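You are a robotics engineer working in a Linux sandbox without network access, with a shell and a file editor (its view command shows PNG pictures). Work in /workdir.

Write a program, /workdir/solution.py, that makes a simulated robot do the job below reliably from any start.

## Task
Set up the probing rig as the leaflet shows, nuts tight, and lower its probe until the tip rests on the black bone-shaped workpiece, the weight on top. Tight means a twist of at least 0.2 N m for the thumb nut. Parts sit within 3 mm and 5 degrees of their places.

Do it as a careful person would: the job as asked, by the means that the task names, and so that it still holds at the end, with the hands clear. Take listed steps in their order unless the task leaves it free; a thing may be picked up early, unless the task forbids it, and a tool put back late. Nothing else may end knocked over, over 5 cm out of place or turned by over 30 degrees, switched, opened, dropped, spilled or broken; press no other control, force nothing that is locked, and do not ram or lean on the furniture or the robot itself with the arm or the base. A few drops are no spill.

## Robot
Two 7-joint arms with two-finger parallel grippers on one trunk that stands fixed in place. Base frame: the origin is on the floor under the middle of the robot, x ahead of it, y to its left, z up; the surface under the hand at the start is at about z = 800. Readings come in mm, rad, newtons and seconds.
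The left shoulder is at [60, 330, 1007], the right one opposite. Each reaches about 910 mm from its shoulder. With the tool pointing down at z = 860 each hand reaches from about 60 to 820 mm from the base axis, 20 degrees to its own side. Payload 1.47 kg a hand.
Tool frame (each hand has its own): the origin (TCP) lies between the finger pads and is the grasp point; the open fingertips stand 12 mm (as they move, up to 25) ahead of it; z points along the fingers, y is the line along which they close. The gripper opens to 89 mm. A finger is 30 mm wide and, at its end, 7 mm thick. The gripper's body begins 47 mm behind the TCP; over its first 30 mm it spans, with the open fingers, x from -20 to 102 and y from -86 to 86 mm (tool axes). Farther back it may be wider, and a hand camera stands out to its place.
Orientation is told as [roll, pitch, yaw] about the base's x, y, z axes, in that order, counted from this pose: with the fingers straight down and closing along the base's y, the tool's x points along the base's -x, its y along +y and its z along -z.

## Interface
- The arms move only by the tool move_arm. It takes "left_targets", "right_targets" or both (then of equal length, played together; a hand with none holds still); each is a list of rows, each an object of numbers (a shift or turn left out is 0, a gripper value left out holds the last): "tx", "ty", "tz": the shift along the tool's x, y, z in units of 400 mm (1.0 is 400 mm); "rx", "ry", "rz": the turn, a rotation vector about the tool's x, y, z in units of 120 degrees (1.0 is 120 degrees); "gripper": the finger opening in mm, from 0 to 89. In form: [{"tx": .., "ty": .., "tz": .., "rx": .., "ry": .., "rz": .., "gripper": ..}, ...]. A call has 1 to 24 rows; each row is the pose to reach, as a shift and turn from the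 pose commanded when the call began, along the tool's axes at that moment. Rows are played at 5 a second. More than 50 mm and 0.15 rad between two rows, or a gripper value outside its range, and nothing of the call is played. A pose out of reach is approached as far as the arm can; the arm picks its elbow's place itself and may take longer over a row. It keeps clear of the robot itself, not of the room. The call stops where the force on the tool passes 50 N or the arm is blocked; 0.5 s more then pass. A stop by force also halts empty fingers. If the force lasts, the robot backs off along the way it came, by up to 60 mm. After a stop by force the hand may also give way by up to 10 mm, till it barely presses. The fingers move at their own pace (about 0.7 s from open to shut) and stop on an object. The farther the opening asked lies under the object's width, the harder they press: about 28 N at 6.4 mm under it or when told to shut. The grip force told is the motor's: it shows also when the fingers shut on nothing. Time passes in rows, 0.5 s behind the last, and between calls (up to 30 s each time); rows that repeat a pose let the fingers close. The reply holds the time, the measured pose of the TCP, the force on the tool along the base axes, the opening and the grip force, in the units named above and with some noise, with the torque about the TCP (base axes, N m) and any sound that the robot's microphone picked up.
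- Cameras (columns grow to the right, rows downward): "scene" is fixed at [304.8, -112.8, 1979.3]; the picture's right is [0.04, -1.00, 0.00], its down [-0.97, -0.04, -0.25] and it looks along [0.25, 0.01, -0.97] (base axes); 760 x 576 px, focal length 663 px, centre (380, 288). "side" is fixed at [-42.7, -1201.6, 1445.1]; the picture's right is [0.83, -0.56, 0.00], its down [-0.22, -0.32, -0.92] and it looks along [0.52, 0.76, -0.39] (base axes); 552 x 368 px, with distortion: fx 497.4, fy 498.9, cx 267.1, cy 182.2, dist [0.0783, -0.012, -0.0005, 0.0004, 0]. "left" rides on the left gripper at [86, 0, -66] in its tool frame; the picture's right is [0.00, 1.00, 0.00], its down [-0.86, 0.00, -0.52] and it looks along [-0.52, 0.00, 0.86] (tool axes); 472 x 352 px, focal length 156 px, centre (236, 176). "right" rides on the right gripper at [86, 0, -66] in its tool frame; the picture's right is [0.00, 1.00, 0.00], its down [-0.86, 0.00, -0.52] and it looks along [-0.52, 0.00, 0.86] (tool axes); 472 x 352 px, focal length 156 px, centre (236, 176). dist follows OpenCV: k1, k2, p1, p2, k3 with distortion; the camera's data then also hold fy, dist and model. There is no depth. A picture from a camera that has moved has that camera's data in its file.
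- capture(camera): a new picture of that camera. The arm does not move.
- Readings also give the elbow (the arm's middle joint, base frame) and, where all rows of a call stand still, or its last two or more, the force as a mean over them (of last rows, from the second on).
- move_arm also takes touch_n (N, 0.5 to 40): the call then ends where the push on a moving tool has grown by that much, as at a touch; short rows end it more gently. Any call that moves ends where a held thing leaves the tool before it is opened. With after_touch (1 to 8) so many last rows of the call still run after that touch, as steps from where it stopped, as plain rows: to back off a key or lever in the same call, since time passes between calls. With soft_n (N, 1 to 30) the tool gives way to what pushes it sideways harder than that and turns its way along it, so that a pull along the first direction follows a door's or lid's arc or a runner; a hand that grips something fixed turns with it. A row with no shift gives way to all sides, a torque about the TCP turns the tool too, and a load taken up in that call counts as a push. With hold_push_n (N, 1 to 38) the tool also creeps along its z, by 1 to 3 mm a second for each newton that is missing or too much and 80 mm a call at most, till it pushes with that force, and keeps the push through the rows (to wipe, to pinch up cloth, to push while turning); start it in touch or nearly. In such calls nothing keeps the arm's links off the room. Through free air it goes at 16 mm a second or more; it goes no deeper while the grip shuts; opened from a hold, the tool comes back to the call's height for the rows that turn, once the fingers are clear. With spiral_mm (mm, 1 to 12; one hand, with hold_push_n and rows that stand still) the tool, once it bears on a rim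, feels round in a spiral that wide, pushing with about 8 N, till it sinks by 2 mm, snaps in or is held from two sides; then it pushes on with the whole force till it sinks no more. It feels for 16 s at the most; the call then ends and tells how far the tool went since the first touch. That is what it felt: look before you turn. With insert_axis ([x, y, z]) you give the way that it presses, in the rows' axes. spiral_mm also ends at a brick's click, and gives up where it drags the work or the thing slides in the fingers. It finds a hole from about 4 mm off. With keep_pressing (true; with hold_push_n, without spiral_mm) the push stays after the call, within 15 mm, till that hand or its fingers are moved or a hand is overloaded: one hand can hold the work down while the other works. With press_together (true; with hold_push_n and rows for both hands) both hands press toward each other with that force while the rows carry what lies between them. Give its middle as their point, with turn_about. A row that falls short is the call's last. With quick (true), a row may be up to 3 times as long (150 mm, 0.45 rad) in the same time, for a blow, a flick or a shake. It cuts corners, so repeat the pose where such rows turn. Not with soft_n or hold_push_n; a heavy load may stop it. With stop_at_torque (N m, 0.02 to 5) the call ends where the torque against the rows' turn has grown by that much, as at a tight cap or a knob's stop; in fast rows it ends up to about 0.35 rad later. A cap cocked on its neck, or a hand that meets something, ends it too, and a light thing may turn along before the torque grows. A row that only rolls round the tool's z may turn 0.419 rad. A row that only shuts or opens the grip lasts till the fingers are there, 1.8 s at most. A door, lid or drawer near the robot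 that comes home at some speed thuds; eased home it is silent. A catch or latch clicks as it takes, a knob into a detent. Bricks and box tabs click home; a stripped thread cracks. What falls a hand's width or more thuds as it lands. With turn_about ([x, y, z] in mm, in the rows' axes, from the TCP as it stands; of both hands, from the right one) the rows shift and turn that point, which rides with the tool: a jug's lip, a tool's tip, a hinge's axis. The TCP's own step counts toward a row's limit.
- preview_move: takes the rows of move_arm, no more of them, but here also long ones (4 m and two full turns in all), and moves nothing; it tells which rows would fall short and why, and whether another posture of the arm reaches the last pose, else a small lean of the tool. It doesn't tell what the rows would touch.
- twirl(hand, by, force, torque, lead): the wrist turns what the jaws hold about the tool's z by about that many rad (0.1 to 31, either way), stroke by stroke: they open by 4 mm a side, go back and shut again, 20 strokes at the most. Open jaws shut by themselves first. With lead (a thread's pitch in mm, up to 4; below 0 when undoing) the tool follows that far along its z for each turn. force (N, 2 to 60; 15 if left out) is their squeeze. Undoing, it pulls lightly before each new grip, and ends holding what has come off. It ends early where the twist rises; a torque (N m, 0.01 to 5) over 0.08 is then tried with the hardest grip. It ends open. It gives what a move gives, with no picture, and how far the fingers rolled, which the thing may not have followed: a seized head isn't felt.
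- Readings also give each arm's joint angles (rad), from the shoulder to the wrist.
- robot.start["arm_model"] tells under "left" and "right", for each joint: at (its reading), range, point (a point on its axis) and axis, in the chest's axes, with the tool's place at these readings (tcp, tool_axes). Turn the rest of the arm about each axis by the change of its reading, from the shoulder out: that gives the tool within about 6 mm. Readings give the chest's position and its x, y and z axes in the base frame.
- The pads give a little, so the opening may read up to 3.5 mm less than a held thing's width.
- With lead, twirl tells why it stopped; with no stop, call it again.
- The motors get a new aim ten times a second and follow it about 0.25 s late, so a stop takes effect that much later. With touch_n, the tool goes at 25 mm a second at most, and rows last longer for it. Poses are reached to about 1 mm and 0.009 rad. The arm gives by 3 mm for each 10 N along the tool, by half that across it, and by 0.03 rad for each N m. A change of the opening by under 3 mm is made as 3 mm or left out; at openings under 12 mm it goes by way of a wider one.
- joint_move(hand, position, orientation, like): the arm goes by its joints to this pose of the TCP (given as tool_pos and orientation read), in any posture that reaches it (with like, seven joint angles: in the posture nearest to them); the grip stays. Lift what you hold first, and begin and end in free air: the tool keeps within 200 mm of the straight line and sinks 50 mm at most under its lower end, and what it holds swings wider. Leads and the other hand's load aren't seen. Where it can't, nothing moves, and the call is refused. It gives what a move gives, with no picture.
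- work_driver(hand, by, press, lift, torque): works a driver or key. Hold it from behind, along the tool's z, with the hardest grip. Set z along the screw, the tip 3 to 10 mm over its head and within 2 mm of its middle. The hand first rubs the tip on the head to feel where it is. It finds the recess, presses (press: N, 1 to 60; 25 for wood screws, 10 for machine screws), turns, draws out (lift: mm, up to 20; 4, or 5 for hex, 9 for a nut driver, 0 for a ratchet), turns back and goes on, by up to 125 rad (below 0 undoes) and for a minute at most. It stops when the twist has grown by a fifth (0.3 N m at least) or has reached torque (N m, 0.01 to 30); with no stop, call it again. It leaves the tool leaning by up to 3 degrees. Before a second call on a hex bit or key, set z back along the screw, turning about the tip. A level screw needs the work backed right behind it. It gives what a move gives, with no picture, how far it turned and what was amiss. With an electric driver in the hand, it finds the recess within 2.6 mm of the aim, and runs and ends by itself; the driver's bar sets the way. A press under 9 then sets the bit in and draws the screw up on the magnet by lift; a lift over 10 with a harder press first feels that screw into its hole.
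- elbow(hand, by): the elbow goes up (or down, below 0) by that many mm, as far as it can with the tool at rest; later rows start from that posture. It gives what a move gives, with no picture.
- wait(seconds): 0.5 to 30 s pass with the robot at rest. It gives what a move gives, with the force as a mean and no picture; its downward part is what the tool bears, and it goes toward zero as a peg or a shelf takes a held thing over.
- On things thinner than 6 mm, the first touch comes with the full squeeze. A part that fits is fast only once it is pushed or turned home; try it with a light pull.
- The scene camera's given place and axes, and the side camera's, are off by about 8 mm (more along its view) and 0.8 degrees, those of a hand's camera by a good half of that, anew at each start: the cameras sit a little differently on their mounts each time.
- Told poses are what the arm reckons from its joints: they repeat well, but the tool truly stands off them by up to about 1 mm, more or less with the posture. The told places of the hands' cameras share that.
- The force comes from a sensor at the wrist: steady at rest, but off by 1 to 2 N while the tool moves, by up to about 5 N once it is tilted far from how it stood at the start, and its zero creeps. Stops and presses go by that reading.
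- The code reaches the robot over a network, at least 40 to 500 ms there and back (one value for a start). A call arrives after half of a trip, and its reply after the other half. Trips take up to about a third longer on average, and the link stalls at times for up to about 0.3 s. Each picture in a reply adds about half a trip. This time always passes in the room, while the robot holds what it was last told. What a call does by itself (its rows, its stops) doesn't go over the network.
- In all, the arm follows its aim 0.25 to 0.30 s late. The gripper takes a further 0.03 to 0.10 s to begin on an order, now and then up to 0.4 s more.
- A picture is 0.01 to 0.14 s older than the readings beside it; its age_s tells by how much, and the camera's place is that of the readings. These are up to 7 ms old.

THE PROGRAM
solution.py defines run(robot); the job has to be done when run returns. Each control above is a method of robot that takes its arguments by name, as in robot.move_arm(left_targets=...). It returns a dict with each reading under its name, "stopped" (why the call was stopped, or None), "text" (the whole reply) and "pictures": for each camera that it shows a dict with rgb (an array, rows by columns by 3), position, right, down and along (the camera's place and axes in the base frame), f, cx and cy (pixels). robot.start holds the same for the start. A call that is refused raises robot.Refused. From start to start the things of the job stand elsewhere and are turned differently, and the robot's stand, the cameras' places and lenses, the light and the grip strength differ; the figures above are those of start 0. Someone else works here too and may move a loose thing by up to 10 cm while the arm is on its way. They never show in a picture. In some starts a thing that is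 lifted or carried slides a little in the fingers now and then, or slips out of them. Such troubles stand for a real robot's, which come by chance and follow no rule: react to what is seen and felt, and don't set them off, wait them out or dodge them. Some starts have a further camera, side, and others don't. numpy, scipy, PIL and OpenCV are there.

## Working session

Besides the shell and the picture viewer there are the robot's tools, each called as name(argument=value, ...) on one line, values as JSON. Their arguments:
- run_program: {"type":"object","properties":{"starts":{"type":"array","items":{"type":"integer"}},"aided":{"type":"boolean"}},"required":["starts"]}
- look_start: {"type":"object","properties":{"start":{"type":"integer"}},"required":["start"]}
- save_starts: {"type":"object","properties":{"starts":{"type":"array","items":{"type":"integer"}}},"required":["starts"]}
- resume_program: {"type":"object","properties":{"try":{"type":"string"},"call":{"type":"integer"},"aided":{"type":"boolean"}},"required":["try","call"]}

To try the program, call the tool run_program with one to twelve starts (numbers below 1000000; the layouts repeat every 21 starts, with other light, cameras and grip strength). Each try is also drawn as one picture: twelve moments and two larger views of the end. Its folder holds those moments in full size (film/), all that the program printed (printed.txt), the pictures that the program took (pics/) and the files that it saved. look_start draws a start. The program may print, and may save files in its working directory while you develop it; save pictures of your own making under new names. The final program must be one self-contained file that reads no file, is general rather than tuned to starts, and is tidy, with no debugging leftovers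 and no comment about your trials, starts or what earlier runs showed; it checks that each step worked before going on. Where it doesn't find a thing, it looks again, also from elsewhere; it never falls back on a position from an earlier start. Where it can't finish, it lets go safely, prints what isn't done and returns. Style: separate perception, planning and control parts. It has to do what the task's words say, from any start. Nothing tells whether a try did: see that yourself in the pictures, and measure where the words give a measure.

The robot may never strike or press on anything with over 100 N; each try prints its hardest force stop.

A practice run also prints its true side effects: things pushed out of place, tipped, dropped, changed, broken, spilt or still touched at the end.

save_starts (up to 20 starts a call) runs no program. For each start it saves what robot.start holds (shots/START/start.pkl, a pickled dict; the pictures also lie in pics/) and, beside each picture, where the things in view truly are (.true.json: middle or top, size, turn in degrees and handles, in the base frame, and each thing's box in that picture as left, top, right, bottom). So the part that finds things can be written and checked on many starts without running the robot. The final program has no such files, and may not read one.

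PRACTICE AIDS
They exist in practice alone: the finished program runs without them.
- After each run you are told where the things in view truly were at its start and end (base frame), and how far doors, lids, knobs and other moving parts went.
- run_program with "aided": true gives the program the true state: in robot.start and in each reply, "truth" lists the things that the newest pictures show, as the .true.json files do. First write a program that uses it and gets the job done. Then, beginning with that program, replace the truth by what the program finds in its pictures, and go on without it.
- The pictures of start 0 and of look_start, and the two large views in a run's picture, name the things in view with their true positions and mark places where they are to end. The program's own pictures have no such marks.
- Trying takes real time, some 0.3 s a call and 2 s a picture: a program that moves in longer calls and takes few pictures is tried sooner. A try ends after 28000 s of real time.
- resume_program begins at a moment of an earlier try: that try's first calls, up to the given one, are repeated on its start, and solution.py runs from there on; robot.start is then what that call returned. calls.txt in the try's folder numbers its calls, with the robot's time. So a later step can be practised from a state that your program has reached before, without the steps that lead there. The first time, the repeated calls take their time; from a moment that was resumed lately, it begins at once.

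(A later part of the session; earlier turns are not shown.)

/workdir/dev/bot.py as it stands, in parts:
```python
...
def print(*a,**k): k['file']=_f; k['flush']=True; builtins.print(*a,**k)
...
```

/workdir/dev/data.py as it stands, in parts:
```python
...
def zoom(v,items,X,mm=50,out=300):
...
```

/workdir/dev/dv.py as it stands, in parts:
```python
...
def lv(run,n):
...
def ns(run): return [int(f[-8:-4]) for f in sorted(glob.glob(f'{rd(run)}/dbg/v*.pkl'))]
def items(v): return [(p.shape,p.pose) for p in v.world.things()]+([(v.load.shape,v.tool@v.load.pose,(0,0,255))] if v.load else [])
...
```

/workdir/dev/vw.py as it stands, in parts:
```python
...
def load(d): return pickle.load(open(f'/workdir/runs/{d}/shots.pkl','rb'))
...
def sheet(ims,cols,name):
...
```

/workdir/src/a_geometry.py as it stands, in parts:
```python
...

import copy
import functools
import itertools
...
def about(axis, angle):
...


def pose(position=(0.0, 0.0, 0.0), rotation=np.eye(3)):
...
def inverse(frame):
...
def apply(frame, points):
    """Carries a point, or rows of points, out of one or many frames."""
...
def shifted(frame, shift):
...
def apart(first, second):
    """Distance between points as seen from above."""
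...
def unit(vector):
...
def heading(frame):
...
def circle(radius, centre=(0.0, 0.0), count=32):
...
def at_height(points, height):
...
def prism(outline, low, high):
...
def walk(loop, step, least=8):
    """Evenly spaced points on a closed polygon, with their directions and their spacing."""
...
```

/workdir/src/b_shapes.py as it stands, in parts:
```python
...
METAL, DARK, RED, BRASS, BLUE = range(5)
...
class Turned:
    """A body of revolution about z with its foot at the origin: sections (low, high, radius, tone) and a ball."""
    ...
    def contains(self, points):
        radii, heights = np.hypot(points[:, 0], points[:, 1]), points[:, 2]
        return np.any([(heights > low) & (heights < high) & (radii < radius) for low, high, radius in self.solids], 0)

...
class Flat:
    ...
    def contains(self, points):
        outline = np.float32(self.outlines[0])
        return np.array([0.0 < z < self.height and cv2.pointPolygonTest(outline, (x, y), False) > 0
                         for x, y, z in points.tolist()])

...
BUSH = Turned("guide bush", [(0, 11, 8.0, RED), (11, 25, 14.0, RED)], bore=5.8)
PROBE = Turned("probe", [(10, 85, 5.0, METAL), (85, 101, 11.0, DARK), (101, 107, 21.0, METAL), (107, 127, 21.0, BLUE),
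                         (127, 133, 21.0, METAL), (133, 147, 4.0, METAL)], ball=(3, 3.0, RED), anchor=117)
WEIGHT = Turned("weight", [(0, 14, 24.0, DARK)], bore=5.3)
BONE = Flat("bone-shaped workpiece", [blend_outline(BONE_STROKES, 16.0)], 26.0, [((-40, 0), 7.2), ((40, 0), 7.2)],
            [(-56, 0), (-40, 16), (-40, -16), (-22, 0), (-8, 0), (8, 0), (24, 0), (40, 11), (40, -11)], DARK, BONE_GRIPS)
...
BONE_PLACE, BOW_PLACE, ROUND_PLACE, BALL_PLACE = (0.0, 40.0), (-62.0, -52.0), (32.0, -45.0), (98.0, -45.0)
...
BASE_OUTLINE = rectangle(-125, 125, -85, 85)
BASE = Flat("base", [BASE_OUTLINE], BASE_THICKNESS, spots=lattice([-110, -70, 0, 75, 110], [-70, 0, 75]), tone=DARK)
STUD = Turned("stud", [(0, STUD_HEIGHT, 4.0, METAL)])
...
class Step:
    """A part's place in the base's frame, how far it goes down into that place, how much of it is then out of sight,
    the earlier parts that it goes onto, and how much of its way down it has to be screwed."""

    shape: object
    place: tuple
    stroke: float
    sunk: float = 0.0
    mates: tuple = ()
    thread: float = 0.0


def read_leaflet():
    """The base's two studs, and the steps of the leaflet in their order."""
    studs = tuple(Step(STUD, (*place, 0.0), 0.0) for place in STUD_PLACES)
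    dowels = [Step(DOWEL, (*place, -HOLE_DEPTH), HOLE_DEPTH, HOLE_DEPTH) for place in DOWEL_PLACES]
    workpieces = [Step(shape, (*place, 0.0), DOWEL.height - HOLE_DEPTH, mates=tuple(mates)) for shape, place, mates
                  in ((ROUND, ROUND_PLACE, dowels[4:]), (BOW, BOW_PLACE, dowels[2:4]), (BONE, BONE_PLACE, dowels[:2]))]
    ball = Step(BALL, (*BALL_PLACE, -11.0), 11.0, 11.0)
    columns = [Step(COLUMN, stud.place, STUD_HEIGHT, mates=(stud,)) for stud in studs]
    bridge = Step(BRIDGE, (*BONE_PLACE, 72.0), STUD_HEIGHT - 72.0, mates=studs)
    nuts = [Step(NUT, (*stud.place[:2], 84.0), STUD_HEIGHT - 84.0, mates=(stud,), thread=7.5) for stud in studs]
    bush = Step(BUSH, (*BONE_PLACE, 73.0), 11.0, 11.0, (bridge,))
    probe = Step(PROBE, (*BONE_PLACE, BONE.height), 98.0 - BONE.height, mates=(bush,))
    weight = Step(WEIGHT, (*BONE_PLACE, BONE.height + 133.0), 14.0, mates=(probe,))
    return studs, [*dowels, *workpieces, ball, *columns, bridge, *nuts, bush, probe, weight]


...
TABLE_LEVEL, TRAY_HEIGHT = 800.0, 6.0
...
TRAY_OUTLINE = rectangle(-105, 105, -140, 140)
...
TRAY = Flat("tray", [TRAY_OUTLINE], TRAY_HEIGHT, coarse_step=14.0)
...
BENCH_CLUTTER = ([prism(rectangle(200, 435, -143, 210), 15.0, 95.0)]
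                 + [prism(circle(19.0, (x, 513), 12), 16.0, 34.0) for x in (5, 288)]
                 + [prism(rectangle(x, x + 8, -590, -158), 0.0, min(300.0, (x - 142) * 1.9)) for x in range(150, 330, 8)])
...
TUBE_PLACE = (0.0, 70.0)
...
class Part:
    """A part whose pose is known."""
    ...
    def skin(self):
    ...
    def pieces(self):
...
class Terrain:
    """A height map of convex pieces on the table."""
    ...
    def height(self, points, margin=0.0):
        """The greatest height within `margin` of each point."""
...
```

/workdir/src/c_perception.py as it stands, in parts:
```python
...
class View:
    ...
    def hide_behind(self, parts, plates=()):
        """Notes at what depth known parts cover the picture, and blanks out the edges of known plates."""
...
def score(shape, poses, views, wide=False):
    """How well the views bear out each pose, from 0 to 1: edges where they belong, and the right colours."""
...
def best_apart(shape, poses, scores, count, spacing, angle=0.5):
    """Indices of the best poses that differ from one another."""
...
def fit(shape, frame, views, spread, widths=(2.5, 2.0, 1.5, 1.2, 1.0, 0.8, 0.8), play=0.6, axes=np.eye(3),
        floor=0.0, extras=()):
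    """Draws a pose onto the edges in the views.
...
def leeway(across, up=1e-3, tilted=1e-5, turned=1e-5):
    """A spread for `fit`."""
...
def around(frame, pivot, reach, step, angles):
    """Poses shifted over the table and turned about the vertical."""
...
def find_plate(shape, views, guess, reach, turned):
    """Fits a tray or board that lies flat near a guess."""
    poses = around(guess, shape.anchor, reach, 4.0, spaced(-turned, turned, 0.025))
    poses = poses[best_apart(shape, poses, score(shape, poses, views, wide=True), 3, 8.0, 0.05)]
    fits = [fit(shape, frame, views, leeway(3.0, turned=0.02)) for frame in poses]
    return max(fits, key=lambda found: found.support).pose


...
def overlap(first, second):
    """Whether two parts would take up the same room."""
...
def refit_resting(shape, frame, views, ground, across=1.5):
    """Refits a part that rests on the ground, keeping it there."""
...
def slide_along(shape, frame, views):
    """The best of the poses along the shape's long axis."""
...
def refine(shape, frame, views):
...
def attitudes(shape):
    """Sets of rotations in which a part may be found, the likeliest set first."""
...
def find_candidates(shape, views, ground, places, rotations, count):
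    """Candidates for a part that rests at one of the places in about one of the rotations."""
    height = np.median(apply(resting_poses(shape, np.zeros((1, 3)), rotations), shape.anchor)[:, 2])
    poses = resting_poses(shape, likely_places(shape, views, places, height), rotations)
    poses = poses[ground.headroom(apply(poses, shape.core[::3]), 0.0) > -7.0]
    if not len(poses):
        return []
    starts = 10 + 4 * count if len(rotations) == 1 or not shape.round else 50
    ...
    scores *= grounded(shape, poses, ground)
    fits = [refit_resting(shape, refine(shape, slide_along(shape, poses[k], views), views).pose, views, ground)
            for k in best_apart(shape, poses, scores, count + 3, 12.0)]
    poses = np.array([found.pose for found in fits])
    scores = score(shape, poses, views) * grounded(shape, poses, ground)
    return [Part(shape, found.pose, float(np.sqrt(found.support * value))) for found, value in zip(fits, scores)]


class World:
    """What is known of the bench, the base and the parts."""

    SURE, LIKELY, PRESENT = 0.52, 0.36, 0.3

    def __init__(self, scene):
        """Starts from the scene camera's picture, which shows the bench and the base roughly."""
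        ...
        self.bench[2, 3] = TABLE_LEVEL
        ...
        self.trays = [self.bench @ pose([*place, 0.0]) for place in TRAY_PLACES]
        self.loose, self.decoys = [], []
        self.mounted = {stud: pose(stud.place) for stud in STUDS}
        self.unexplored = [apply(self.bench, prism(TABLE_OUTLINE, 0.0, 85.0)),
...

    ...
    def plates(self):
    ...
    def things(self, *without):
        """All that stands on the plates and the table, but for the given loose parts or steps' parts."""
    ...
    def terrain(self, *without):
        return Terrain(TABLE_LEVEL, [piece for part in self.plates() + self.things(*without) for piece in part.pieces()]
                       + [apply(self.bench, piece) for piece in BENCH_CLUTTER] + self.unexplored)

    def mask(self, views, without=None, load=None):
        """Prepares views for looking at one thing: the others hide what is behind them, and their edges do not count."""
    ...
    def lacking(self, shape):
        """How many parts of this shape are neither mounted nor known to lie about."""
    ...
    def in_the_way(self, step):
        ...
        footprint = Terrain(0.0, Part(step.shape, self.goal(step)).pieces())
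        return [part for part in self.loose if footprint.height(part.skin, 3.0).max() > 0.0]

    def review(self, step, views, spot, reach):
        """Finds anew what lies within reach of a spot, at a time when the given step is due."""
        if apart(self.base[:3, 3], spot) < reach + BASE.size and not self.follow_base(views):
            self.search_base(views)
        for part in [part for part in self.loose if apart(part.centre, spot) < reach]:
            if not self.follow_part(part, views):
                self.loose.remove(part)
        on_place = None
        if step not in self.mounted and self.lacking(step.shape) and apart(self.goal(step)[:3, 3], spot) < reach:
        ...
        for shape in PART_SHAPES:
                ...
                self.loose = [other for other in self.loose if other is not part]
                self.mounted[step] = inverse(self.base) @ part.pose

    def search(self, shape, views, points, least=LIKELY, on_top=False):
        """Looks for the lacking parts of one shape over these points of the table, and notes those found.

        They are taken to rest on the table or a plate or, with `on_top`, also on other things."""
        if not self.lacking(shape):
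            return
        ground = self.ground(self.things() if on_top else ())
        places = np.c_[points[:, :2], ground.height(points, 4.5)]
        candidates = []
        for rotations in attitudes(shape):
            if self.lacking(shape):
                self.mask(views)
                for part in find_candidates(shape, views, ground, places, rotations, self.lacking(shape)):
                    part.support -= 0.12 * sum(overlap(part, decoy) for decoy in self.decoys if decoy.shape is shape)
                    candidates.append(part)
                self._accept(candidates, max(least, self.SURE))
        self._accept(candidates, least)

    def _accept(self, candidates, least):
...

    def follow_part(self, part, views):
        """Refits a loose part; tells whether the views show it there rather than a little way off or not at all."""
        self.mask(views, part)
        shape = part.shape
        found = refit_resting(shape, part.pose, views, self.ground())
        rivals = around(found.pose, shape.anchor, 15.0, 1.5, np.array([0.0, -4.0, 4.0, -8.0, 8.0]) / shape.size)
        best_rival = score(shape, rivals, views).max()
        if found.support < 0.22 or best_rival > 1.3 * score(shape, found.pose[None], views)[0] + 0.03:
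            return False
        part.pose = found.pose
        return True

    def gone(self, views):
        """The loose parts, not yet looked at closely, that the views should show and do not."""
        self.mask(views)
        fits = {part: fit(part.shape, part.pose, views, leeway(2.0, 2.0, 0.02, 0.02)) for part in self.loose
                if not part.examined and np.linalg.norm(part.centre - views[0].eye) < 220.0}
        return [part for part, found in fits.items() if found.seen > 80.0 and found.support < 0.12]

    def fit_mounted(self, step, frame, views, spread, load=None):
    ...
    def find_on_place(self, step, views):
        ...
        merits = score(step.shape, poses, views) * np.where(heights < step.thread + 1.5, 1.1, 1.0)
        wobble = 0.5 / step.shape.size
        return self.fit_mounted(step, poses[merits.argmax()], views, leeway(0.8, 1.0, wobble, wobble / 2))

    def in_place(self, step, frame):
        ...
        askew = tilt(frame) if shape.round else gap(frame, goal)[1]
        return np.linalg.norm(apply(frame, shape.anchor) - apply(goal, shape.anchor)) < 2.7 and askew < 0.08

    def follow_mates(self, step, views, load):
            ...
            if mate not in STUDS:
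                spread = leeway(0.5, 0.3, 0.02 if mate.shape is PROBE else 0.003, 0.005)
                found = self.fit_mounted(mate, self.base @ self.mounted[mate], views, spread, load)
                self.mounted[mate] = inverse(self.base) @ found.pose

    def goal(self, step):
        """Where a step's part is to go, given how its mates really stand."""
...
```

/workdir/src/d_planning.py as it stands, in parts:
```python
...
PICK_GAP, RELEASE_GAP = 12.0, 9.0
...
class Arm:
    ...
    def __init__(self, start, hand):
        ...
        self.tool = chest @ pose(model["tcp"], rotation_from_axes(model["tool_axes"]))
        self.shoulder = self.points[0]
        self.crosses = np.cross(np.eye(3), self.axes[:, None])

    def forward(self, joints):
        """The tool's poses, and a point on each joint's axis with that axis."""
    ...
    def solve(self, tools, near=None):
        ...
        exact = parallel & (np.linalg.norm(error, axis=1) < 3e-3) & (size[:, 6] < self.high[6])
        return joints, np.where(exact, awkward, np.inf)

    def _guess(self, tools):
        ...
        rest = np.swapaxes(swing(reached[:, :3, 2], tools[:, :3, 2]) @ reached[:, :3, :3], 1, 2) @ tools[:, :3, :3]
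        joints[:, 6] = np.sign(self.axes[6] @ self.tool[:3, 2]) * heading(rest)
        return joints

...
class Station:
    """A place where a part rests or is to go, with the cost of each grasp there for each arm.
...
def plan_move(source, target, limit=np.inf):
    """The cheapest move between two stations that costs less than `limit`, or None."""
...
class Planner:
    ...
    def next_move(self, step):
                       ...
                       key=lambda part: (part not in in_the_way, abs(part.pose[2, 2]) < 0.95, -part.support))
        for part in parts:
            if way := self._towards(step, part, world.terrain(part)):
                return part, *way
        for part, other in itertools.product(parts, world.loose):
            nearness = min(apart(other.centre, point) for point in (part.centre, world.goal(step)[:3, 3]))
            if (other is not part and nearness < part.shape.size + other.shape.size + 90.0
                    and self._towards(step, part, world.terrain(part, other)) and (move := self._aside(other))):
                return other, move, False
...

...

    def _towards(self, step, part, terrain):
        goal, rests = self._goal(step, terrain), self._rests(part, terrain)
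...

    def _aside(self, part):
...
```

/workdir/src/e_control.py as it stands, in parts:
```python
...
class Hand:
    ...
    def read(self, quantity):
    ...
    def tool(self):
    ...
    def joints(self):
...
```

View /workdir/pics/a.png

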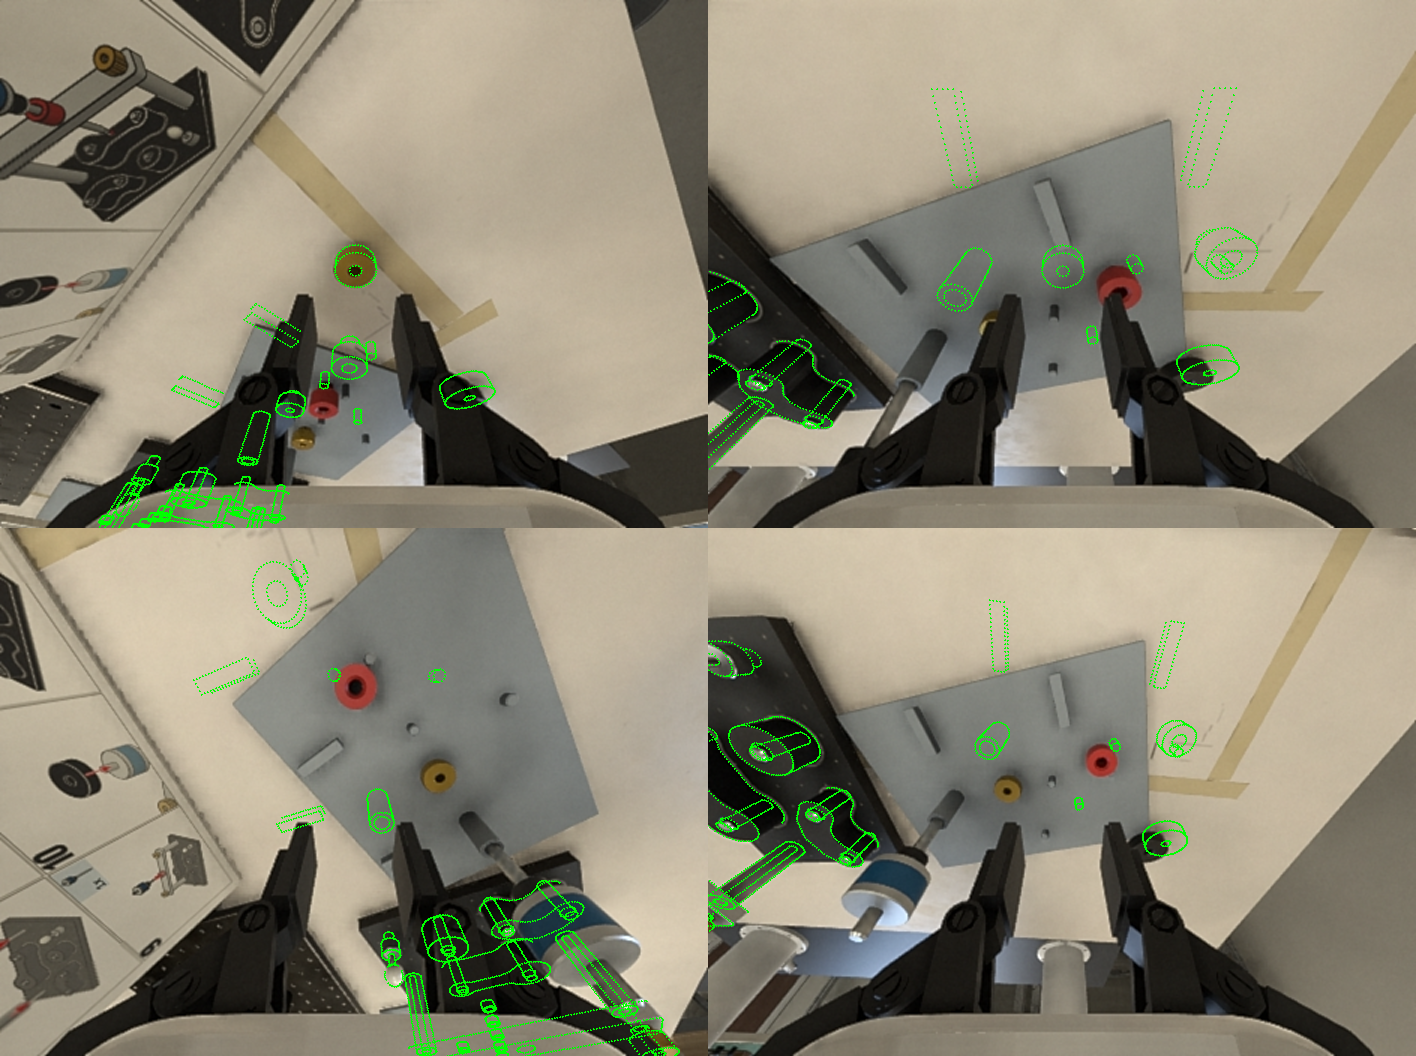

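```bash
cd /workdir && grep -n "FOUND\|REVIEW" runs/019_start2/log.txt | cut -c1-700 | head -12; cd dev; cat > t1.py <<'E'
from dv import *
run='019_start2'; ims=[]
for n in ns(run):
    if n<620 or n>660: continue
    v=lv(run,n); ims.append(zoom(v,[],np.array([671,-216,814.]),45,330))
sheet(ims[:12],4,'a.png')
E
python3 t1.py
```

```text
99:[117 195s c42] FOUND bone [670 395 819] t0 0.72; bowe [724 124 819] t13 0.71; roun [615 188 819] t0 0.70; datu [631 321 834] t0 0.62; dowe [541 302 821] t0 0.76; dowe [682 286 827] t0 0.69; dowe [569 246 827] t0 0.66; dowe [732 278 827] t0 0.65; dowe [732 212 827] t0 0.62; prob [ 574 -204  828] t88 0.48; brid [ 735 -335  821] t0 0.74; weig [ 564 -467  813] t0 0.63; guid [ 569 -285  819] t0 0.58; thum [ 689 -332  814] t0 0.59; thum [ 674 -216  813] t53 0.37; colu [ 571 -375  842] t0 0.65; colu [ 658 -285  842] t0 0.60; lacking []
112:[131 241s c44] REVIEW [ 674. -216.  813.] 35.0 3 views; new: thum [ 671. -216.  814.] t180 0.46 ; lacking []
123:[143 261s c47] REVIEW [ 574. -204.  828.] 35.0 3 views; new: lacking ['prob']
132:[154 281s c47] REVIEW [724. 124. 819.] 35.0 3 views; new: bowe [724. 123. 819.] t11 0.70 TRUTH [1.  1.1 0.1] tilt 11.4/13; lacking ['prob']
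601:[595 1040s c73] REVIEW [507.   4. 833.] 150.0 5 views; new: lacking ['prob']
643:[635 1106s c81] REVIEW [ 671. -216.  821.] 150.0 5 views; new: prob [ 573. -204.  821.] t93 0.48 TRUTH [-1.5 -0.2 -3.6] tilt 92.8/90; lacking []
652:[645 1128s c84] REVIEW [ 573. -204.  821.] 35.0 3 views; new: prob [ 574. -205.  827.] t89 0.44 TRUTH [ 0.4  0.2 -0.6] tilt 88.8/90; lacking []
670:[662 1160s c89] REVIEW [ 671. -216.  821.] 150.0 5 views; new: lacking []
689:[680 1191s c94] REVIEW [ 671. -216.  821.] 150.0 5 views; new: lacking []
708:[698 1221s c99] REVIEW [ 671. -216.  821.] 150.0 5 views; new: lacking []
727:[716 1254s c104] REVIEW [ 671. -216.  821.] 150.0 5 views; new: lacking []
746:[734 1285s c110] REVIEW [ 671. -217.  821.] 150.0 5 views; new: lacking []
```

View /workdir/pics/a.png

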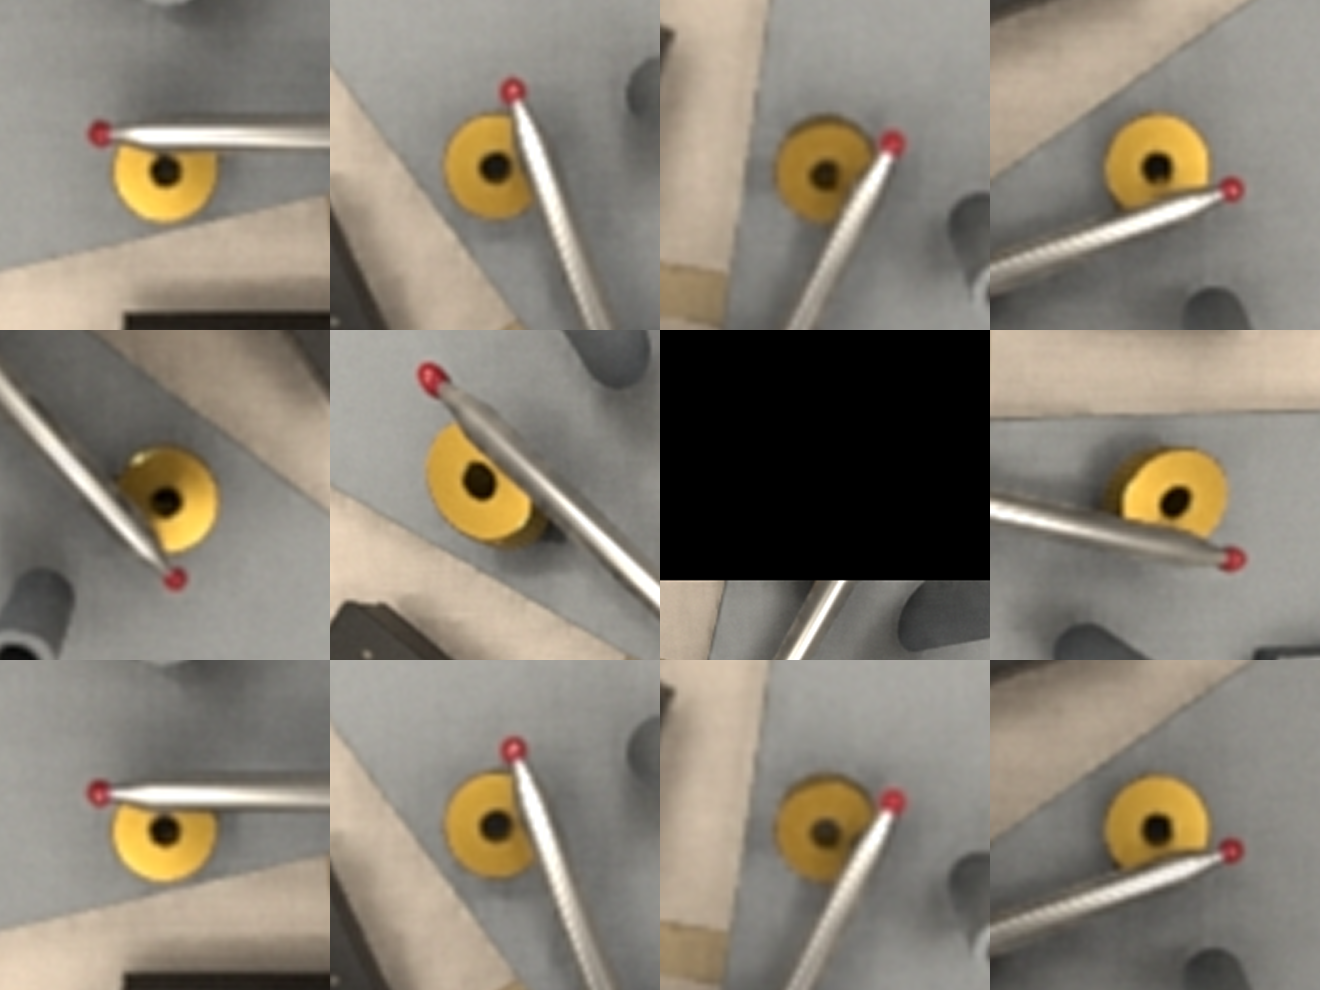

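```bash
cd /workdir && python3 lg.py 019_start5 555 601 | cut -c1-200 | grep -v "_fit_base"; python3 lg.py 019_start5 1076 1083 j | cut -c1-200;  python3 lg.py 019_start5 305 316 | cut -c1-200; python3 lg.py 019_start3 160 170 | cut -c1-200;  python3 lg.py 019_start3 280 290 | cut -c1-200; grep "FOUND" runs/019_start5/log.txt | cut -c1-100
```

```text
##### runs/019_start5
558 fit follow_part datum sup 0.53 seen 200 moved [-1.1 -0 -0.1] [14 1 -74] TRUTH [0.2 0.3 -0.1] tilt 92.4/93
559 l m 8 t8.0 at [475.6 569.5 857.3] err [0.3 -0 0.1] [-1 3 4] F [0 0.1 0.4] w33.6 
561 fit follow_part datum sup 0.58 seen 357 moved [-0.4 -0 -0.2] [13 1 -9] TRUTH [-0.2 0.3 -0.4] tilt 91.6/93
562 l m 1 t8.0 at [475.1 569.3 857.4] err [0.1 0.1 0] [-4 3 2] F [-0.2 0.2 0.4] w33.6 
563 l m 14 t4.0 at [475 569.7 830.6] err [-0 0.5 0.4] [-4 3 2] F [-0.3 0.2 0.5] w33.6 
564 l m 2 at [475 569.8 830.7] err [-0 0.6 0.5] [-4 3 2] F [-0.3 0.1 0.7] w22.0 
565 l m 4 t12.0 at [474.7 569.5 850.5] err [-0.3 0.3 0.3] [-2 5 1] F [-0.3 0.1 -0.4] w22.0 
571 l m 5 t8.0 at [473.5 -34.4 873.2] err [-0.2 0.4 -0.1] [2 -2 -4] F [0.4 0.5 0.4] w22.0 
573 load TRUTH [-0.3 -0.3 0.4] tilt 0.2/1
574 l m 2 t8.0 at [473 -35.1 865.7] err [-0.2 -0.2 -0.1] [2 -2 -2] F [-0.1 -0.1 0.4] w22.0 
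575 l m 14 t4.0 at [473.3 -35.3 843.2] err [0.1 -0.4 3.9] [2 -2 -2] F [0.2 0.2 1.5] w22.0 STOP touch 
576 l m 2 at [473.3 -35.3 843.1] err [0 0 -0.1] [0 0 0] F [0 0.2 1.2] w32.9 
577 l m 10 t8.0 at [473.2 -34.2 891.5] err [-0.1 1.1 -0.3] [0 0 0] F [-0.4 0.3 0.7] w32.9 
580 l m 7 t12.0 at [473 -34.9 926.4] err [-0.3 0.4 -0.4] [0 0 0] F [-0.4 0.5 1] w32.9 
582 fit fit_mounted datum sup 0.56 seen 169 moved [-0.6 -0.5 -0.6] [13 -9 -0] TRUTH [-1.3 -0.7 4.3] tilt 0.9/0
582 SETBACK the datum ball is not seen in its place
601 fit follow_part thumb sup 0.70 seen 641 moved [0.5 -0.2 -0.2] [0 -0 -0] 
601 fit fit_mounted datum sup 0.80 seen 250 moved [0 -0.2 0.3] [5 -9 0] TRUTH [-0.2 0.2 1.2] tilt 0.6/0
601 REVIEW [490 -25 833] 150.0 5 views; new: lacking []
601 === STEP 9 column
601 PLAN column [535 -313 842] tilt 0 sup 0.65 R cost 1.3 grasp 0.38 lean 15>15 direct [577 173 818] 0
##### runs/019_start5
1076 l m 18 stop_at_torque=0.12 at [576.6 172.8 932.2] err [0 0 1] [-1 -3 -1083] F [-0.5 -0.1 0.8] w26.8 Tz0.01 j-3.1 
1077 l m 2 at [576.6 172.8 932.2] err [0 0 0] [0 0 0] F [-0.5 0 0.7] w38.0 
1078 l m 6 t8.0 at [576.6 172.8 932.2] err [0 0 -30] [0 0 0] F [-0.6 0.1 0.7] w38.0 
1079 l m 2 at [576.6 172.8 932.3] err [0 0 0.1] [0 0 0] F [-0.7 0.1 0.7] w26.8 
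1080 REFUSED marm row 1 steps farther than a row can; nothing moved
1081 l m 13 t12.0 at [575 174.4 932.9] err [46.2 -13 -35.3] [1 -2 2] F [-5.4 4.4 2.6] w26.8 STOP touch 
1081 SETBACK the hand met something on its way
1082 l m 13 t12.0 at [573.2 175.9 933.6] err [46.1 -13 -35.3] [3 -1 2] F [-5.3 5.7 2] w26.8 STOP touch 
1082 SETBACK the hand met something on its way
1083 l m 13 t12.0 at [572.8 176.2 933.7] err [47.5 -14.1 -35.9] [-3 -3 3] F [1.2 1.5 -0.8] w26.8 STOP touch 
1083 SETBACK the hand met something on its way
##### runs/019_start5
307 l m 5 t8.0 at [487.4 27.8 880.3] err [-0.2 -0.2 0.2] [-1 -3 2] F [0 0.5 0.6] w12.0 
309 fit follow_load dowel sup 0.49 seen 64 moved [-0.2 0.1 0.3] [0 -1 0] TRUTH [-505.4 -104.9 -791.4] tilt 117.7/0
309 NOTE slid [1.8 6.4 -15.2] 41
309 load TRUTH [0.8 2.2 -9.2] tilt 2.3/1
309 fit _fit_base base p sup 0.86 seen 1633 moved [0.4 -0.3 -0] [-0 0 -2] TRUTH [0.7 -0.2] yaw -90.35/-90.0
310 l m 3 t8.0 at [485.8 20.1 886] err [0 -0.2 -0.4] [-2 -3 1] F [0 0.2 0.3] w12.0 
311 l m 14 t4.0 at [485.4 21.2 863.5] err [-0.4 0.9 4.6] [-2 -2 3] F [0 0.6 0.5] w12.0 STOP touch 
312 l m 2 at [486 19.8 863.7] err [0.6 -1.4 0.2] [-1 -1 -2] F [0.2 0.2 0.9] w23.6 
313 l m 4 t8.0 at [485.8 19.8 879.9] err [0.4 -1.4 0.1] [-1 -1 -2] F [0.3 0.3 0.8] w23.6 
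316 l m 7 t12.0 at [485.9 20.1 915.9] err [0.5 -1.1 1.1] [-0 -1 -2] F [0.1 0.6 0.9] w23.6 
##### runs/019_start3
162 l m 5 t8.0 at [503.8 47.3 885.4] err [-0.4 0.2 -0.2] [0 4 5] F [0.3 -0.1 -0.1] w11.6 
164 fit follow_load dowel sup 0.50 seen 76 moved [-0.1 -0 -0.1] [-0 2 -0] TRUTH [-505.7 -47 -812.2] tilt 175.5/0
164 NOTE slid [-1.6 0.9 -10.3] 78
164 load TRUTH [-1.6 1.2 -0.1] tilt 4.7/0
164 fit _fit_base base p sup 0.92 seen 3156 moved [0 0.3 -0] [-0 0 -7] TRUTH [-0 -0.3] yaw 6.92/7.0
165 l m 1 t8.0 at [503 48.5 887.3] err [-0.4 0.3 -0.6] [2 -1 3] F [0.2 -0.4 -0.5] w11.6 
166 l m 14 t4.0 at [503.2 48.2 875] err [-0.2 -0 14.6] [2 -1 3] F [0.2 -0.2 -0.1] w11.6 STOP touch 
167 l m 2 hold_push_n=10.0 spiral_mm=4.0 insert_axis=[-0.08 0 1] at [506.4 47.3 858.9] err [3.2 -0.9 -16.1] [-9 3 -15] F [-6.5 1.3 8.7] w11.9 Tz-0.01 j0.0 
168 l m 1 at [506.4 47.2 858.9] err [0 -0.1 -4] [1 -1 1] F [-3.4 -0.3 2] w11.9 
169 l m 3 t4.0 at [506.3 47.1 859] err [-0.1 -0.1 6.1] [2 -1 1] F [-2.8 -0.1 0.2] w11.9 STOP touch 
170 l m 1 t4.0 at [506.5 47.2 859] err [0.2 0.1 -1.4] [-2 2 -2] F [-4.2 -1.8 -0.7] w11.9 
##### runs/019_start3
281 l m 5 t8.0 at [586.7 -27.1 878.8] err [-0.2 0.3 -0.8] [3 -2 5] F [0.3 -0.3 0] w11.6 
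283 fit follow_load dowel sup 0.36 seen 81 moved [-0 -0 0.5] [0 -2 0] TRUTH [-463 50 -788.8] tilt 179.9/0
283 NOTE slid [0.9 -0.4 -18.5] 2
283 load TRUTH [1.6 -0.5 2.1] tilt 0.1/1
283 fit _fit_base base p sup 0.89 seen 1946 moved [-0.2 -0.4 -0] [-0 0 -0] TRUTH [0.5 0] yaw 6.95/7.0
284 l m 2 t8.0 at [585.6 -27.5 889.3] err [-0.2 -0.2 0.1] [2 -1 5] F [0.1 -0.1 -0.5] w11.6 
285 l m 14 t4.0 at [586.3 -27.9 867.8] err [0.5 -0.6 6.1] [2 -1 5] F [0.8 -0.5 0.5] w11.6 STOP touch 
286 l m 2 hold_push_n=10.0 spiral_mm=4.0 insert_axis=[-0 -0 1] at [586.4 -26.8 862.7] err [0.1 1.1 -5.1] [-9 -8 -6] F [0.2 -1.9 7.6] w11.9 Tz0.00 j0.1 
287 l m 1 at [585.9 -26.6 862.8] err [-0.5 0.2 -3.9] [2 3 -1] F [1.2 -2.9 3] w11.9 
288 l m 3 t4.0 at [585.7 -26.4 862.9] err [-0.2 0.2 6.1] [-1 -2 -0] F [1.2 -1.9 0.1] w11.9 STOP touch 
289 l m 1 t4.0 at [585.7 -26.1 863] err [0 0.3 1.3] [-0 9 -0] F [1.2 -3.6 0.9] w11.9 
290 l m 2 at [585.3 -24.7 861.5] err [-0.4 1.7 -0.2] [9 11 0] F [-0.3 -0.1 0.2] w22.8 
[114 213s c57] FOUND bone [630 429 819] t0 0.63; bowe [637 279 819] t0 0.64; roun [567 433 819] t0 0
[543 954s c148] FOUND brid [ 641 -280  822] t0 0.75; guid [ 445 -297  813] t0 0.69; thum [ 535 -134 
```

```bash
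cd /workdir && cp -r src src_old_2 && python3 - <<'E'
import re
def sub(f,a,b,n=1):
    s=open('src/'+f).read(); assert s.count(a)>=1,(f,a); assert n!=1 or s.count(a)==1,(f,a,s.count(a)); open('src/'+f,'w').write(s.replace(a,b))
B,C,D,E,F='b_shapes.py','c_perception.py','d_planning.py','e_control.py','f_job.py'
# shapes
sub(B,'''PROBE = Turned("probe", [(10, 85, 5.0, METAL), (85, 101, 11.0, DARK), (101, 107, 21.0, METAL), (107, 127, 21.0, BLUE),
                         (127, 133, 21.0, METAL), (133, 147, 4.0, METAL)], ball=(3, 3.0, RED), anchor=117)''',
'''PROBE = Turned("probe", [(10, 85, 5.0, METAL), (85, 99, 11.0, DARK), (99, 105, 21.0, METAL), (105, 123, 21.0, BLUE),
                         (123, 129, 21.0, METAL), (129, 147, 4.8, METAL)], ball=(3, 3.0, RED), anchor=114)''')
sub(B,'''        return np.any([(heights > low) & (heights < high) & (radii < radius) for low, high, radius in self.solids], 0)''',
'''        return np.any([(heights > low + 1.5) & (heights < high - 1.5) & (radii < radius - 1.5)
                       for low, high, radius in self.solids], 0)''')
sub(B,'''        return np.array([0.0 < z < self.height and cv2.pointPolygonTest(outline, (x, y), False) > 0
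''','''        return np.array([1.5 < z < self.height - 1.5 and cv2.pointPolygonTest(outline, (x, y), True) > 1.5
''')
sub(B,'''    the earlier parts that it goes onto, and how much of its way down it has to be screwed."""''',
'''    the earlier parts that it goes onto, how much of its way down it has to be screwed, and how much looser than most
    parts it sits."""''')
sub(B,'''    thread: float = 0.0
''','''    thread: float = 0.0
    play: float = 1.0
''')
sub(B,'''98.0 - BONE.height, mates=(bush,))
    weight = Step(WEIGHT, (*BONE_PLACE, BONE.height + 133.0), 14.0, mates=(probe,))''',
'''98.0 - BONE.height, mates=(bush,), play=4.0)
    weight = Step(WEIGHT, (*BONE_PLACE, BONE.height + 129.0), 18.0, mates=(probe,), play=4.0)''')
# perception
sub(C,'''    fits = [refit_resting(shape, refine(shape, slide_along(shape, poses[k], views), views).pose, views, ground)
            for k in best_apart(shape, poses, scores, count + 3, 12.0)]
    poses = np.array([found.pose for found in fits])
''','''    return judged(shape, poses[best_apart(shape, poses, scores, count + 3, 12.0)], views, ground)


def judged(shape, poses, views, ground):
    """Parts fitted from these rough poses, each with how well the views bear it out."""
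    fits = [refit_resting(shape, refine(shape, slide_along(shape, frame, views), views).pose, views, ground)
            for frame in poses]
    poses = np.array([found.pose for found in fits]).reshape(-1, 4, 4)
''')
sub(C,'''        self.loose, self.decoys = [], []
''','''        self.loose, self.missed, self.decoys = [], [], []
''')
sub(C,'''    """What is known of the bench, the base and the parts."""
''','''    """What is known of the bench, the base and the parts.

    Parts are `loose` or `mounted`. A `missed` part was not seen again where it was, but its room stays barred until it
    turns up; `decoys` looked like parts and were none; `unexplored` is room where anything may stand."""
''')
sub(C,'''        return Terrain(TABLE_LEVEL, [piece for part in self.plates() + self.things(*without) for piece in part.pieces()]
                       + [apply(self.bench, piece) for piece in BENCH_CLUTTER] + self.unexplored)
''','''        parts = self.plates() + self.things(*without) + self.missed
        return Terrain(TABLE_LEVEL, [piece for part in parts for piece in part.pieces()]
                       + [apply(self.bench, piece) for piece in BENCH_CLUTTER] + self.unexplored)

    @contextlib.contextmanager
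    def unsure_of(self, outline, step):
        """Bars a stretch of the table for a while, and the places where a tall part may stand unseen."""
        self.unexplored = [prism(outline, TABLE_LEVEL, TABLE_LEVEL + 85.0), *Part(step.shape, self.goal(step)).pieces()]
        if self.lacking(PROBE):
            stands = [self.probe_in_tube().pose] + ([self.goal(step)] if step.shape is PROBE else [])
            self.unexplored += [apply(stand, prism(circle(40.0), 0.0, PROBE.height)) for stand in stands]
        try:
            yield
        finally:
            self.unexplored = []

    def probe_in_tube(self):
        return Part(PROBE, self.trays[1] @ pose([*TUBE_PLACE, TRAY_HEIGHT]))

    def miss(self, part):
        self.loose = [other for other in self.loose if other is not part]
        self.missed.append(part)
''')
sub(C,'''        return [part for part in self.loose if footprint.height(part.skin, 3.0).max() > 0.0]
''','''        return [part for part in self.loose if footprint.height(part.skin, 3.0).max() > 0.0]

    def lying_over(self, part):
        """The other loose parts that this one would lift with it."""
        footprint = Terrain(np.inf, part.pieces())
        return [other for other in self.loose
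                if other is not part and np.sum(other.skin[:, 2] > footprint.height(other.skin) - 2.0) > 4]
''')
sub(C,'''        for part in [part for part in self.loose if apart(part.centre, spot) < reach]:
            if not self.follow_part(part, views):
                self.loose.remove(part)
''','''        for side, tray in enumerate(self.trays):
            if apart(tray[:3, 3], spot) < reach + TRAY.size:
                self.follow_tray(side, views)
        for part in [part for part in self.loose if apart(part.centre, spot) < reach]:
            if not self.follow_part(part, views):
                self.miss(part)
''')
sub(C,'''                self.mounted[step] = inverse(self.base) @ part.pose

''','''                self.mounted[step] = inverse(self.base) @ part.pose
        self.clear_missed(step, views)

    def clear_missed(self, step, views):
        """Frees the room of missed parts that have turned up, are plainly gone or would bar the step that is due."""
        present = self.loose + [Part(step.shape, self.goal(step))]
        self.missed = [part for part in self.missed if self.lacking(part.shape) and not self.gone([part], views)
                       and not any(overlap(part, other) for other in present)]

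''')
sub(C,'''        candidates = []
        for rotations in attitudes(shape):
            if self.lacking(shape):
                self.mask(views)
                for part in find_candidates(shape, views, ground, places, rotations, self.lacking(shape)):
                    part.support -= 0.12 * sum(overlap(part, decoy) for decoy in self.decoys if decoy.shape is shape)
                    candidates.append(part)
                self._accept(candidates, max(least, self.SURE))
        self._accept(candidates, least)
''','''        earlier = [part.pose for part in self.missed if part.shape is shape and apart(points, part.centre).min() < 10.0]
        candidates = []

        def add(parts, prior):
            for part in parts:
                part.support += prior - 0.12 * sum(overlap(part, decoy) for decoy in self.decoys if decoy.shape is shape)
                candidates.append(part)

        self.mask(views)
        add(judged(shape, earlier, views, ground), 0.04)
        for rank, rotations in enumerate(attitudes(shape)):
            if self.lacking(shape):
                self.mask(views)
                add(find_candidates(shape, views, ground, places, rotations, self.lacking(shape)), -0.015 * rank ** 1.5)
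                self._accept(candidates, max(least, self.SURE))
        self._accept(candidates, least)
''')
sub(C,'''    def follow_part(self, part, views):
        """Refits a loose part; tells whether the views show it there rather than a little way off or not at all."""
        self.mask(views, part)
        shape = part.shape
        found = refit_resting(shape, part.pose, views, self.ground())
        rivals = around(found.pose, shape.anchor, 15.0, 1.5, np.array([0.0, -4.0, 4.0, -8.0, 8.0]) / shape.size)
        best_rival = score(shape, rivals, views).max()
        if found.support < 0.22 or best_rival > 1.3 * score(shape, found.pose[None], views)[0] + 0.03:
            return False
        part.pose = found.pose
        return True

    def gone(self, views):
        """The loose parts, not yet looked at closely, that the views should show and do not."""
        self.mask(views)
        fits = {part: fit(part.shape, part.pose, views, leeway(2.0, 2.0, 0.02, 0.02)) for part in self.loose
                if not part.examined and np.linalg.norm(part.centre - views[0].eye) < 220.0}
        return [part for part, found in fits.items() if found.seen > 80.0 and found.support < 0.12]
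''','''    def follow_tray(self, side, views):
        """Looks for a tray that the views should show and do not; what lies on it goes along with it."""
        for view in views:
            view.hide_behind([])
        before = self.trays[side]
        staying = fit(TRAY, before, views, leeway(2.0, turned=0.01))
        if staying.seen < 400.0 or staying.support > 0.45:
            return
        found = find_plate(TRAY, views, before, 104.0, 0.5)
        if found.seen > 400.0 and found.support > staying.support + 0.2:
            self.trays[side] = found.pose
            for part in self.loose:
                if np.all(np.abs(apply(inverse(before), part.centre)[:2]) < TRAY_OUTLINE.max(0)):
                    part.pose = found.pose @ inverse(before) @ part.pose
                    part.support, part.examined = self.LIKELY, False

    def follow_part(self, part, views):
        """Refits a loose part; tells whether the views show it there rather than some way off or not at all."""
        self.mask(views, part)
        shape, ground = part.shape, self.ground()
        found = refit_resting(shape, part.pose, views, ground)
        rivals = around(found.pose, shape.anchor, 15.0, 1.5, np.array([0.0, -4.0, 4.0, -8.0, 8.0]) / shape.size)
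        merits = score(shape, rivals, views)
        if merits.max() > 1.3 * score(shape, found.pose[None], views)[0] + 0.03:
            found = refit_resting(shape, rivals[merits.argmax()], views, ground)
        if found.support < 0.22 or apart(apply(found.pose, shape.anchor), part.centre) > 6.0:
            return False
        part.pose = found.pose
        return True

    def gone(self, parts, views):
        """Those of the parts that the views should show and do not."""
        self.mask(views)
        fits = {part: fit(part.shape, part.pose, views, leeway(2.0, 2.0, 0.02, 0.02)) for part in parts
                if min(np.linalg.norm(part.centre - view.eye) for view in views) < 220.0}
        return [part for part, found in fits.items() if found.seen > 80.0 and found.support < 0.12]
''')
sub(C,'''        wobble = 0.5 / step.shape.size
        return self.fit_mounted(step, poses[merits.argmax()], views, leeway(0.8, 1.0, wobble, wobble / 2))
''','''        wobble = 0.5 / step.shape.size
        return self.fit_mounted(step, poses[merits.argmax()], views, leeway(0.8 * step.play, 1.0, wobble * step.play, wobble / 2))
''')
sub(C,'''        return np.linalg.norm(apply(frame, shape.anchor) - apply(goal, shape.anchor)) < 2.7 and askew < 0.08
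''','''        off = (apply(frame, shape.anchor) - apply(goal, shape.anchor)) / np.sqrt([step.play, step.play, 1.0])
        return np.linalg.norm(off) < 2.7 and askew < 0.08
''')
sub(C,'''                spread = leeway(0.5, 0.3, 0.02 if mate.shape is PROBE else 0.003, 0.005)
''','''                spread = leeway(0.5 * mate.play, 0.3, 0.003 * mate.play ** 1.5, 0.005)
''')
sub(C,'''    return max(fits, key=lambda found: found.support).pose
''','''    return max(fits, key=lambda found: found.support)
''')
sub('a_geometry.py','import copy\n','import contextlib\nimport copy\n')
# planning
sub(D,'''        self.shoulder = self.points[0]
''','''        self.shoulder = self.points[0]
        self.roll_sense = np.sign(self.axes[6] @ self.tool[:3, 2])
        self.pillars = np.array([self.shoulder, chest[:3, 3], self.shoulder * [1.0, -1.0, 1.0]])
''')
sub(D,'''        joints[:, 6] = np.sign(self.axes[6] @ self.tool[:3, 2]) * heading(rest)
''','''        joints[:, 6] = self.roll_sense * heading(rest)
''')
sub(D,'''        return joints, np.where(exact, awkward, np.inf)
''','''        return joints, np.where(exact & self._clear_of_robot(points), awkward, np.inf)

    def _clear_of_robot(self, points):
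        """Whether forearm and wrist keep away from the arm's own foot, the trunk and the other arm's foot."""
        spine = np.stack([points[:, 3], (points[:, 3] + points[:, 5]) / 2, points[:, 5], points[:, 6]], 1)
        room = apart(spine[:, :, None], self.pillars) - [170.0, 150.0, 220.0]
        room[..., 0] += np.maximum(spine[..., 2] - self.shoulder[2] - 60.0, 0.0) * 2.0
        return room.min((1, 2)) > 0.0
''')
sub(D,'''        for part in parts:
            if way := self._towards(step, part, world.terrain(part)):
                return part, *way
''','''        for part in parts:
            if not world.lying_over(part) and (way := self._towards(step, part, world.terrain(part))):
                return part, *way
        for other in (other for part in parts for other in world.lying_over(part)):
            if move := self._aside(other):
                return other, move, False
''')
sub(D,'''    def _towards(self, step, part, terrain):''','''    def drawing_near(self):
        """A move that drags the base by a stud that is too far off for its nut to be turned, or None."""
        world, terrain = self.world, self.world.terrain()
        stud, frame, arm = max(((stud, frame, min(self.arms, key=lambda arm: apart(arm.shoulder, frame[:3, 3])))
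                                for stud in STUDS for frame in [world.goal(stud)]),
                               key=lambda option: apart(option[2].shoulder, option[1][:3, 3]))
        inward = (arm.shoulder - frame[:3, 3]) * [1.0, 1.0, 0.0]
        if np.linalg.norm(inward) < SCREWING_REACH + 15.0:
            return None
        rim = apply(world.base, at_height(walk(BASE_OUTLINE, 5.0)[0], 0.0))
        around_base = world.ground(world.things(), without=BASE)
        for length, angle in itertools.product((1.0, 0.7), (0.0, -0.4, 0.4, -0.8, 0.8)):
            shift = about("z", angle) @ unit(inward) * length * min(np.linalg.norm(inward) - SCREWING_REACH, LONGEST_DRAG)
            if around_base.height(rim + np.multiply.outer([0.5, 1.0], shift)[:, None], 6.0).max() <= TABLE_LEVEL:
                stations = [Station(STUD, place, self.arms, world.terrain(stud), 0.0, 2 * PICK_GAP)
                            for place in (frame, shifted(frame, shift))]
                return plan_move(*stations)
        return None

    def _towards(self, step, part, terrain):''')
E
cd dev && cat > t1.py <<'E'
import pickle,glob,json,numpy as np
np.set_printoptions(precision=0,suppress=True,linewidth=200)
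for s in (2,6,7,9,14,15,16,20):
    T=json.load(open(f'/workdir/shots/{s}/pics/000_scene.true.json')) if glob.glob(f'/workdir/shots/{s}/pics/000_scene.true.json') else None
    if T is None: print(glob.glob(f'/workdir/shots/{s}/*'), glob.glob(f'/workdir/shots/{s}/pics/*')); break
    T=T['things'] if isinstance(T,dict) else T
    b=[t for t in T if 'base' in t['name']]
    print(s,[(t['centre'],t['yaw']) for t in b])
E
python3 t1.py; sed -n 1,40p data.py
```

```text
2 [([595.0, -60.0, 858.0], -14.0)]
6 [([660.0, -35.0, 858.0], -90.0)]
7 [([624.0, 58.0, 858.0], 177.0)]
9 [([660.0, 65.0, 858.0], -90.0)]
14 [([660.0, 65.0, 858.0], -90.0)]
15 [([570.0, 17.0, 858.0], -169.0)]
16 [([660.0, -35.0, 858.0], -90.0)]
20 [([670.0, 26.0, 858.0], -87.0)]
from rig import *
import rig,pickle,os,glob,time
np.set_printoptions(precision=2,suppress=True,linewidth=200)
RUNS=sorted(os.path.basename(d) for d in glob.glob('/workdir/runs/00[78]_*'))
NAMES={'locating dowel':DOWEL,'bone-shaped workpiece':BONE,'bowed workpiece':BOW,'round workpiece':ROUND,'datum ball':BALL,'bridge column':COLUMN,'probe bridge':BRIDGE,'guide bush':BUSH,'plunger probe':PROBE,'probe weight':WEIGHT}
def get(d):
    S=pickle.load(open(f'/workdir/runs/{d}/shots.pkl','rb')); st=pickle.load(open(f'/workdir/runs/{d}/start.pkl','rb'))
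    truth={}
    for p in S:
        for t in p['truth']: 
            if not any(u['name']==t['name'] and np.linalg.norm(np.subtract(u['centre'],t['centre']))<3 for u in truth.values()): truth[len(truth)]=t
    truth=list(truth.values())
    M={h:inverse(pose(st[h+'_tool_pos'],rotation_from_reading(st[h+'_orientation'])))@told_camera(st['pictures'][h]) for h in('left','right')}
    V=[]
    for p in S[1:]:
        v=View(p,p['T']@M[p['hand']],tool=p['T'],opening=p['width']); v.hand=p['hand']; v.rgb=p['rgb']; V.append(v)
    f=f'/workdir/runs/{d}/cal.pkl'
    if not os.path.exists(f):
        th=[t for t in truth if 'base' in t['name']][0]; B=pose([*th['centre'][:2],818],about('z',np.radians(th['yaw'])))
        sight=[(h,v,find_print(v,B,20,np.radians([0.]))) for h in M for v in [v for v in V if v.hand==h][:6]]
        base,seats=calibrate(sight,B)
        for v in V: v.correct(seats[v.hand])
        scene=View(S[0],told_camera(S[0]))
        bench=find_in_scene(BENCH,scene,lattice(np.arange(450.0, 850.0, 6.0), np.arange(-250.0, 250.0, 6.0), [800.]), np.radians(np.arange(-9.0, 9.1, 1.5)))[0]; bench[2,3]=800
        t=time.time(); trays=[find_plate(TRAY,V,bench@pose([*p,0]),70,.15) for p in TRAY_PLACES]; bench=find_plate(BOARD,V,bench,45,.05)
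        g=fit(BOARD,bench,V,np.array([3,3,3,1e-5,1e-5,.02]))
        print(d,time.time()-t,[np.r_[x[:2,3],np.degrees(heading(x))] for x in trays+[bench]],g.pose[:3,3],g.support)
        pickle.dump((base,seats,bench,trays),open(f,'wb'))
    base,seats,bench,trays=pickle.load(open(f,'rb'))
    for v in V: v.correct(seats[v.hand])
    w=World.__new__(World); w.base,w.bench,w.trays=base,bench,trays; w.loose=[]; w.unexplored=[]; w.mounted={s:pose(s.place) for s in STUDS}; w.start=st
    return w,V,truth
if __name__=='__main__':
    for d in RUNS: get(d)
def draw(v,items,scale=2):
    im=cv2.resize(np.ascontiguousarray(v.rgb[...,::-1]) if hasattr(v,'rgb') else np.uint8(np.clip(v.image,0,255))[...,::-1],None,fx=scale,fy=scale,interpolation=cv2.INTER_CUBIC)
    for shape,P,*c in items:
        px,dp,n,l,m=outline_in(v,shape,P[None],True)
        for u in px[0][(l[0]>.05)&(dp[0]>20)]:
            if np.abs(u).max()<3000: cv2.circle(im,tuple(np.int32(np.rint(((u+.5)*scale-.5)*4))),2,c[0] if c else (0,255,0),-1,shift=2)
```

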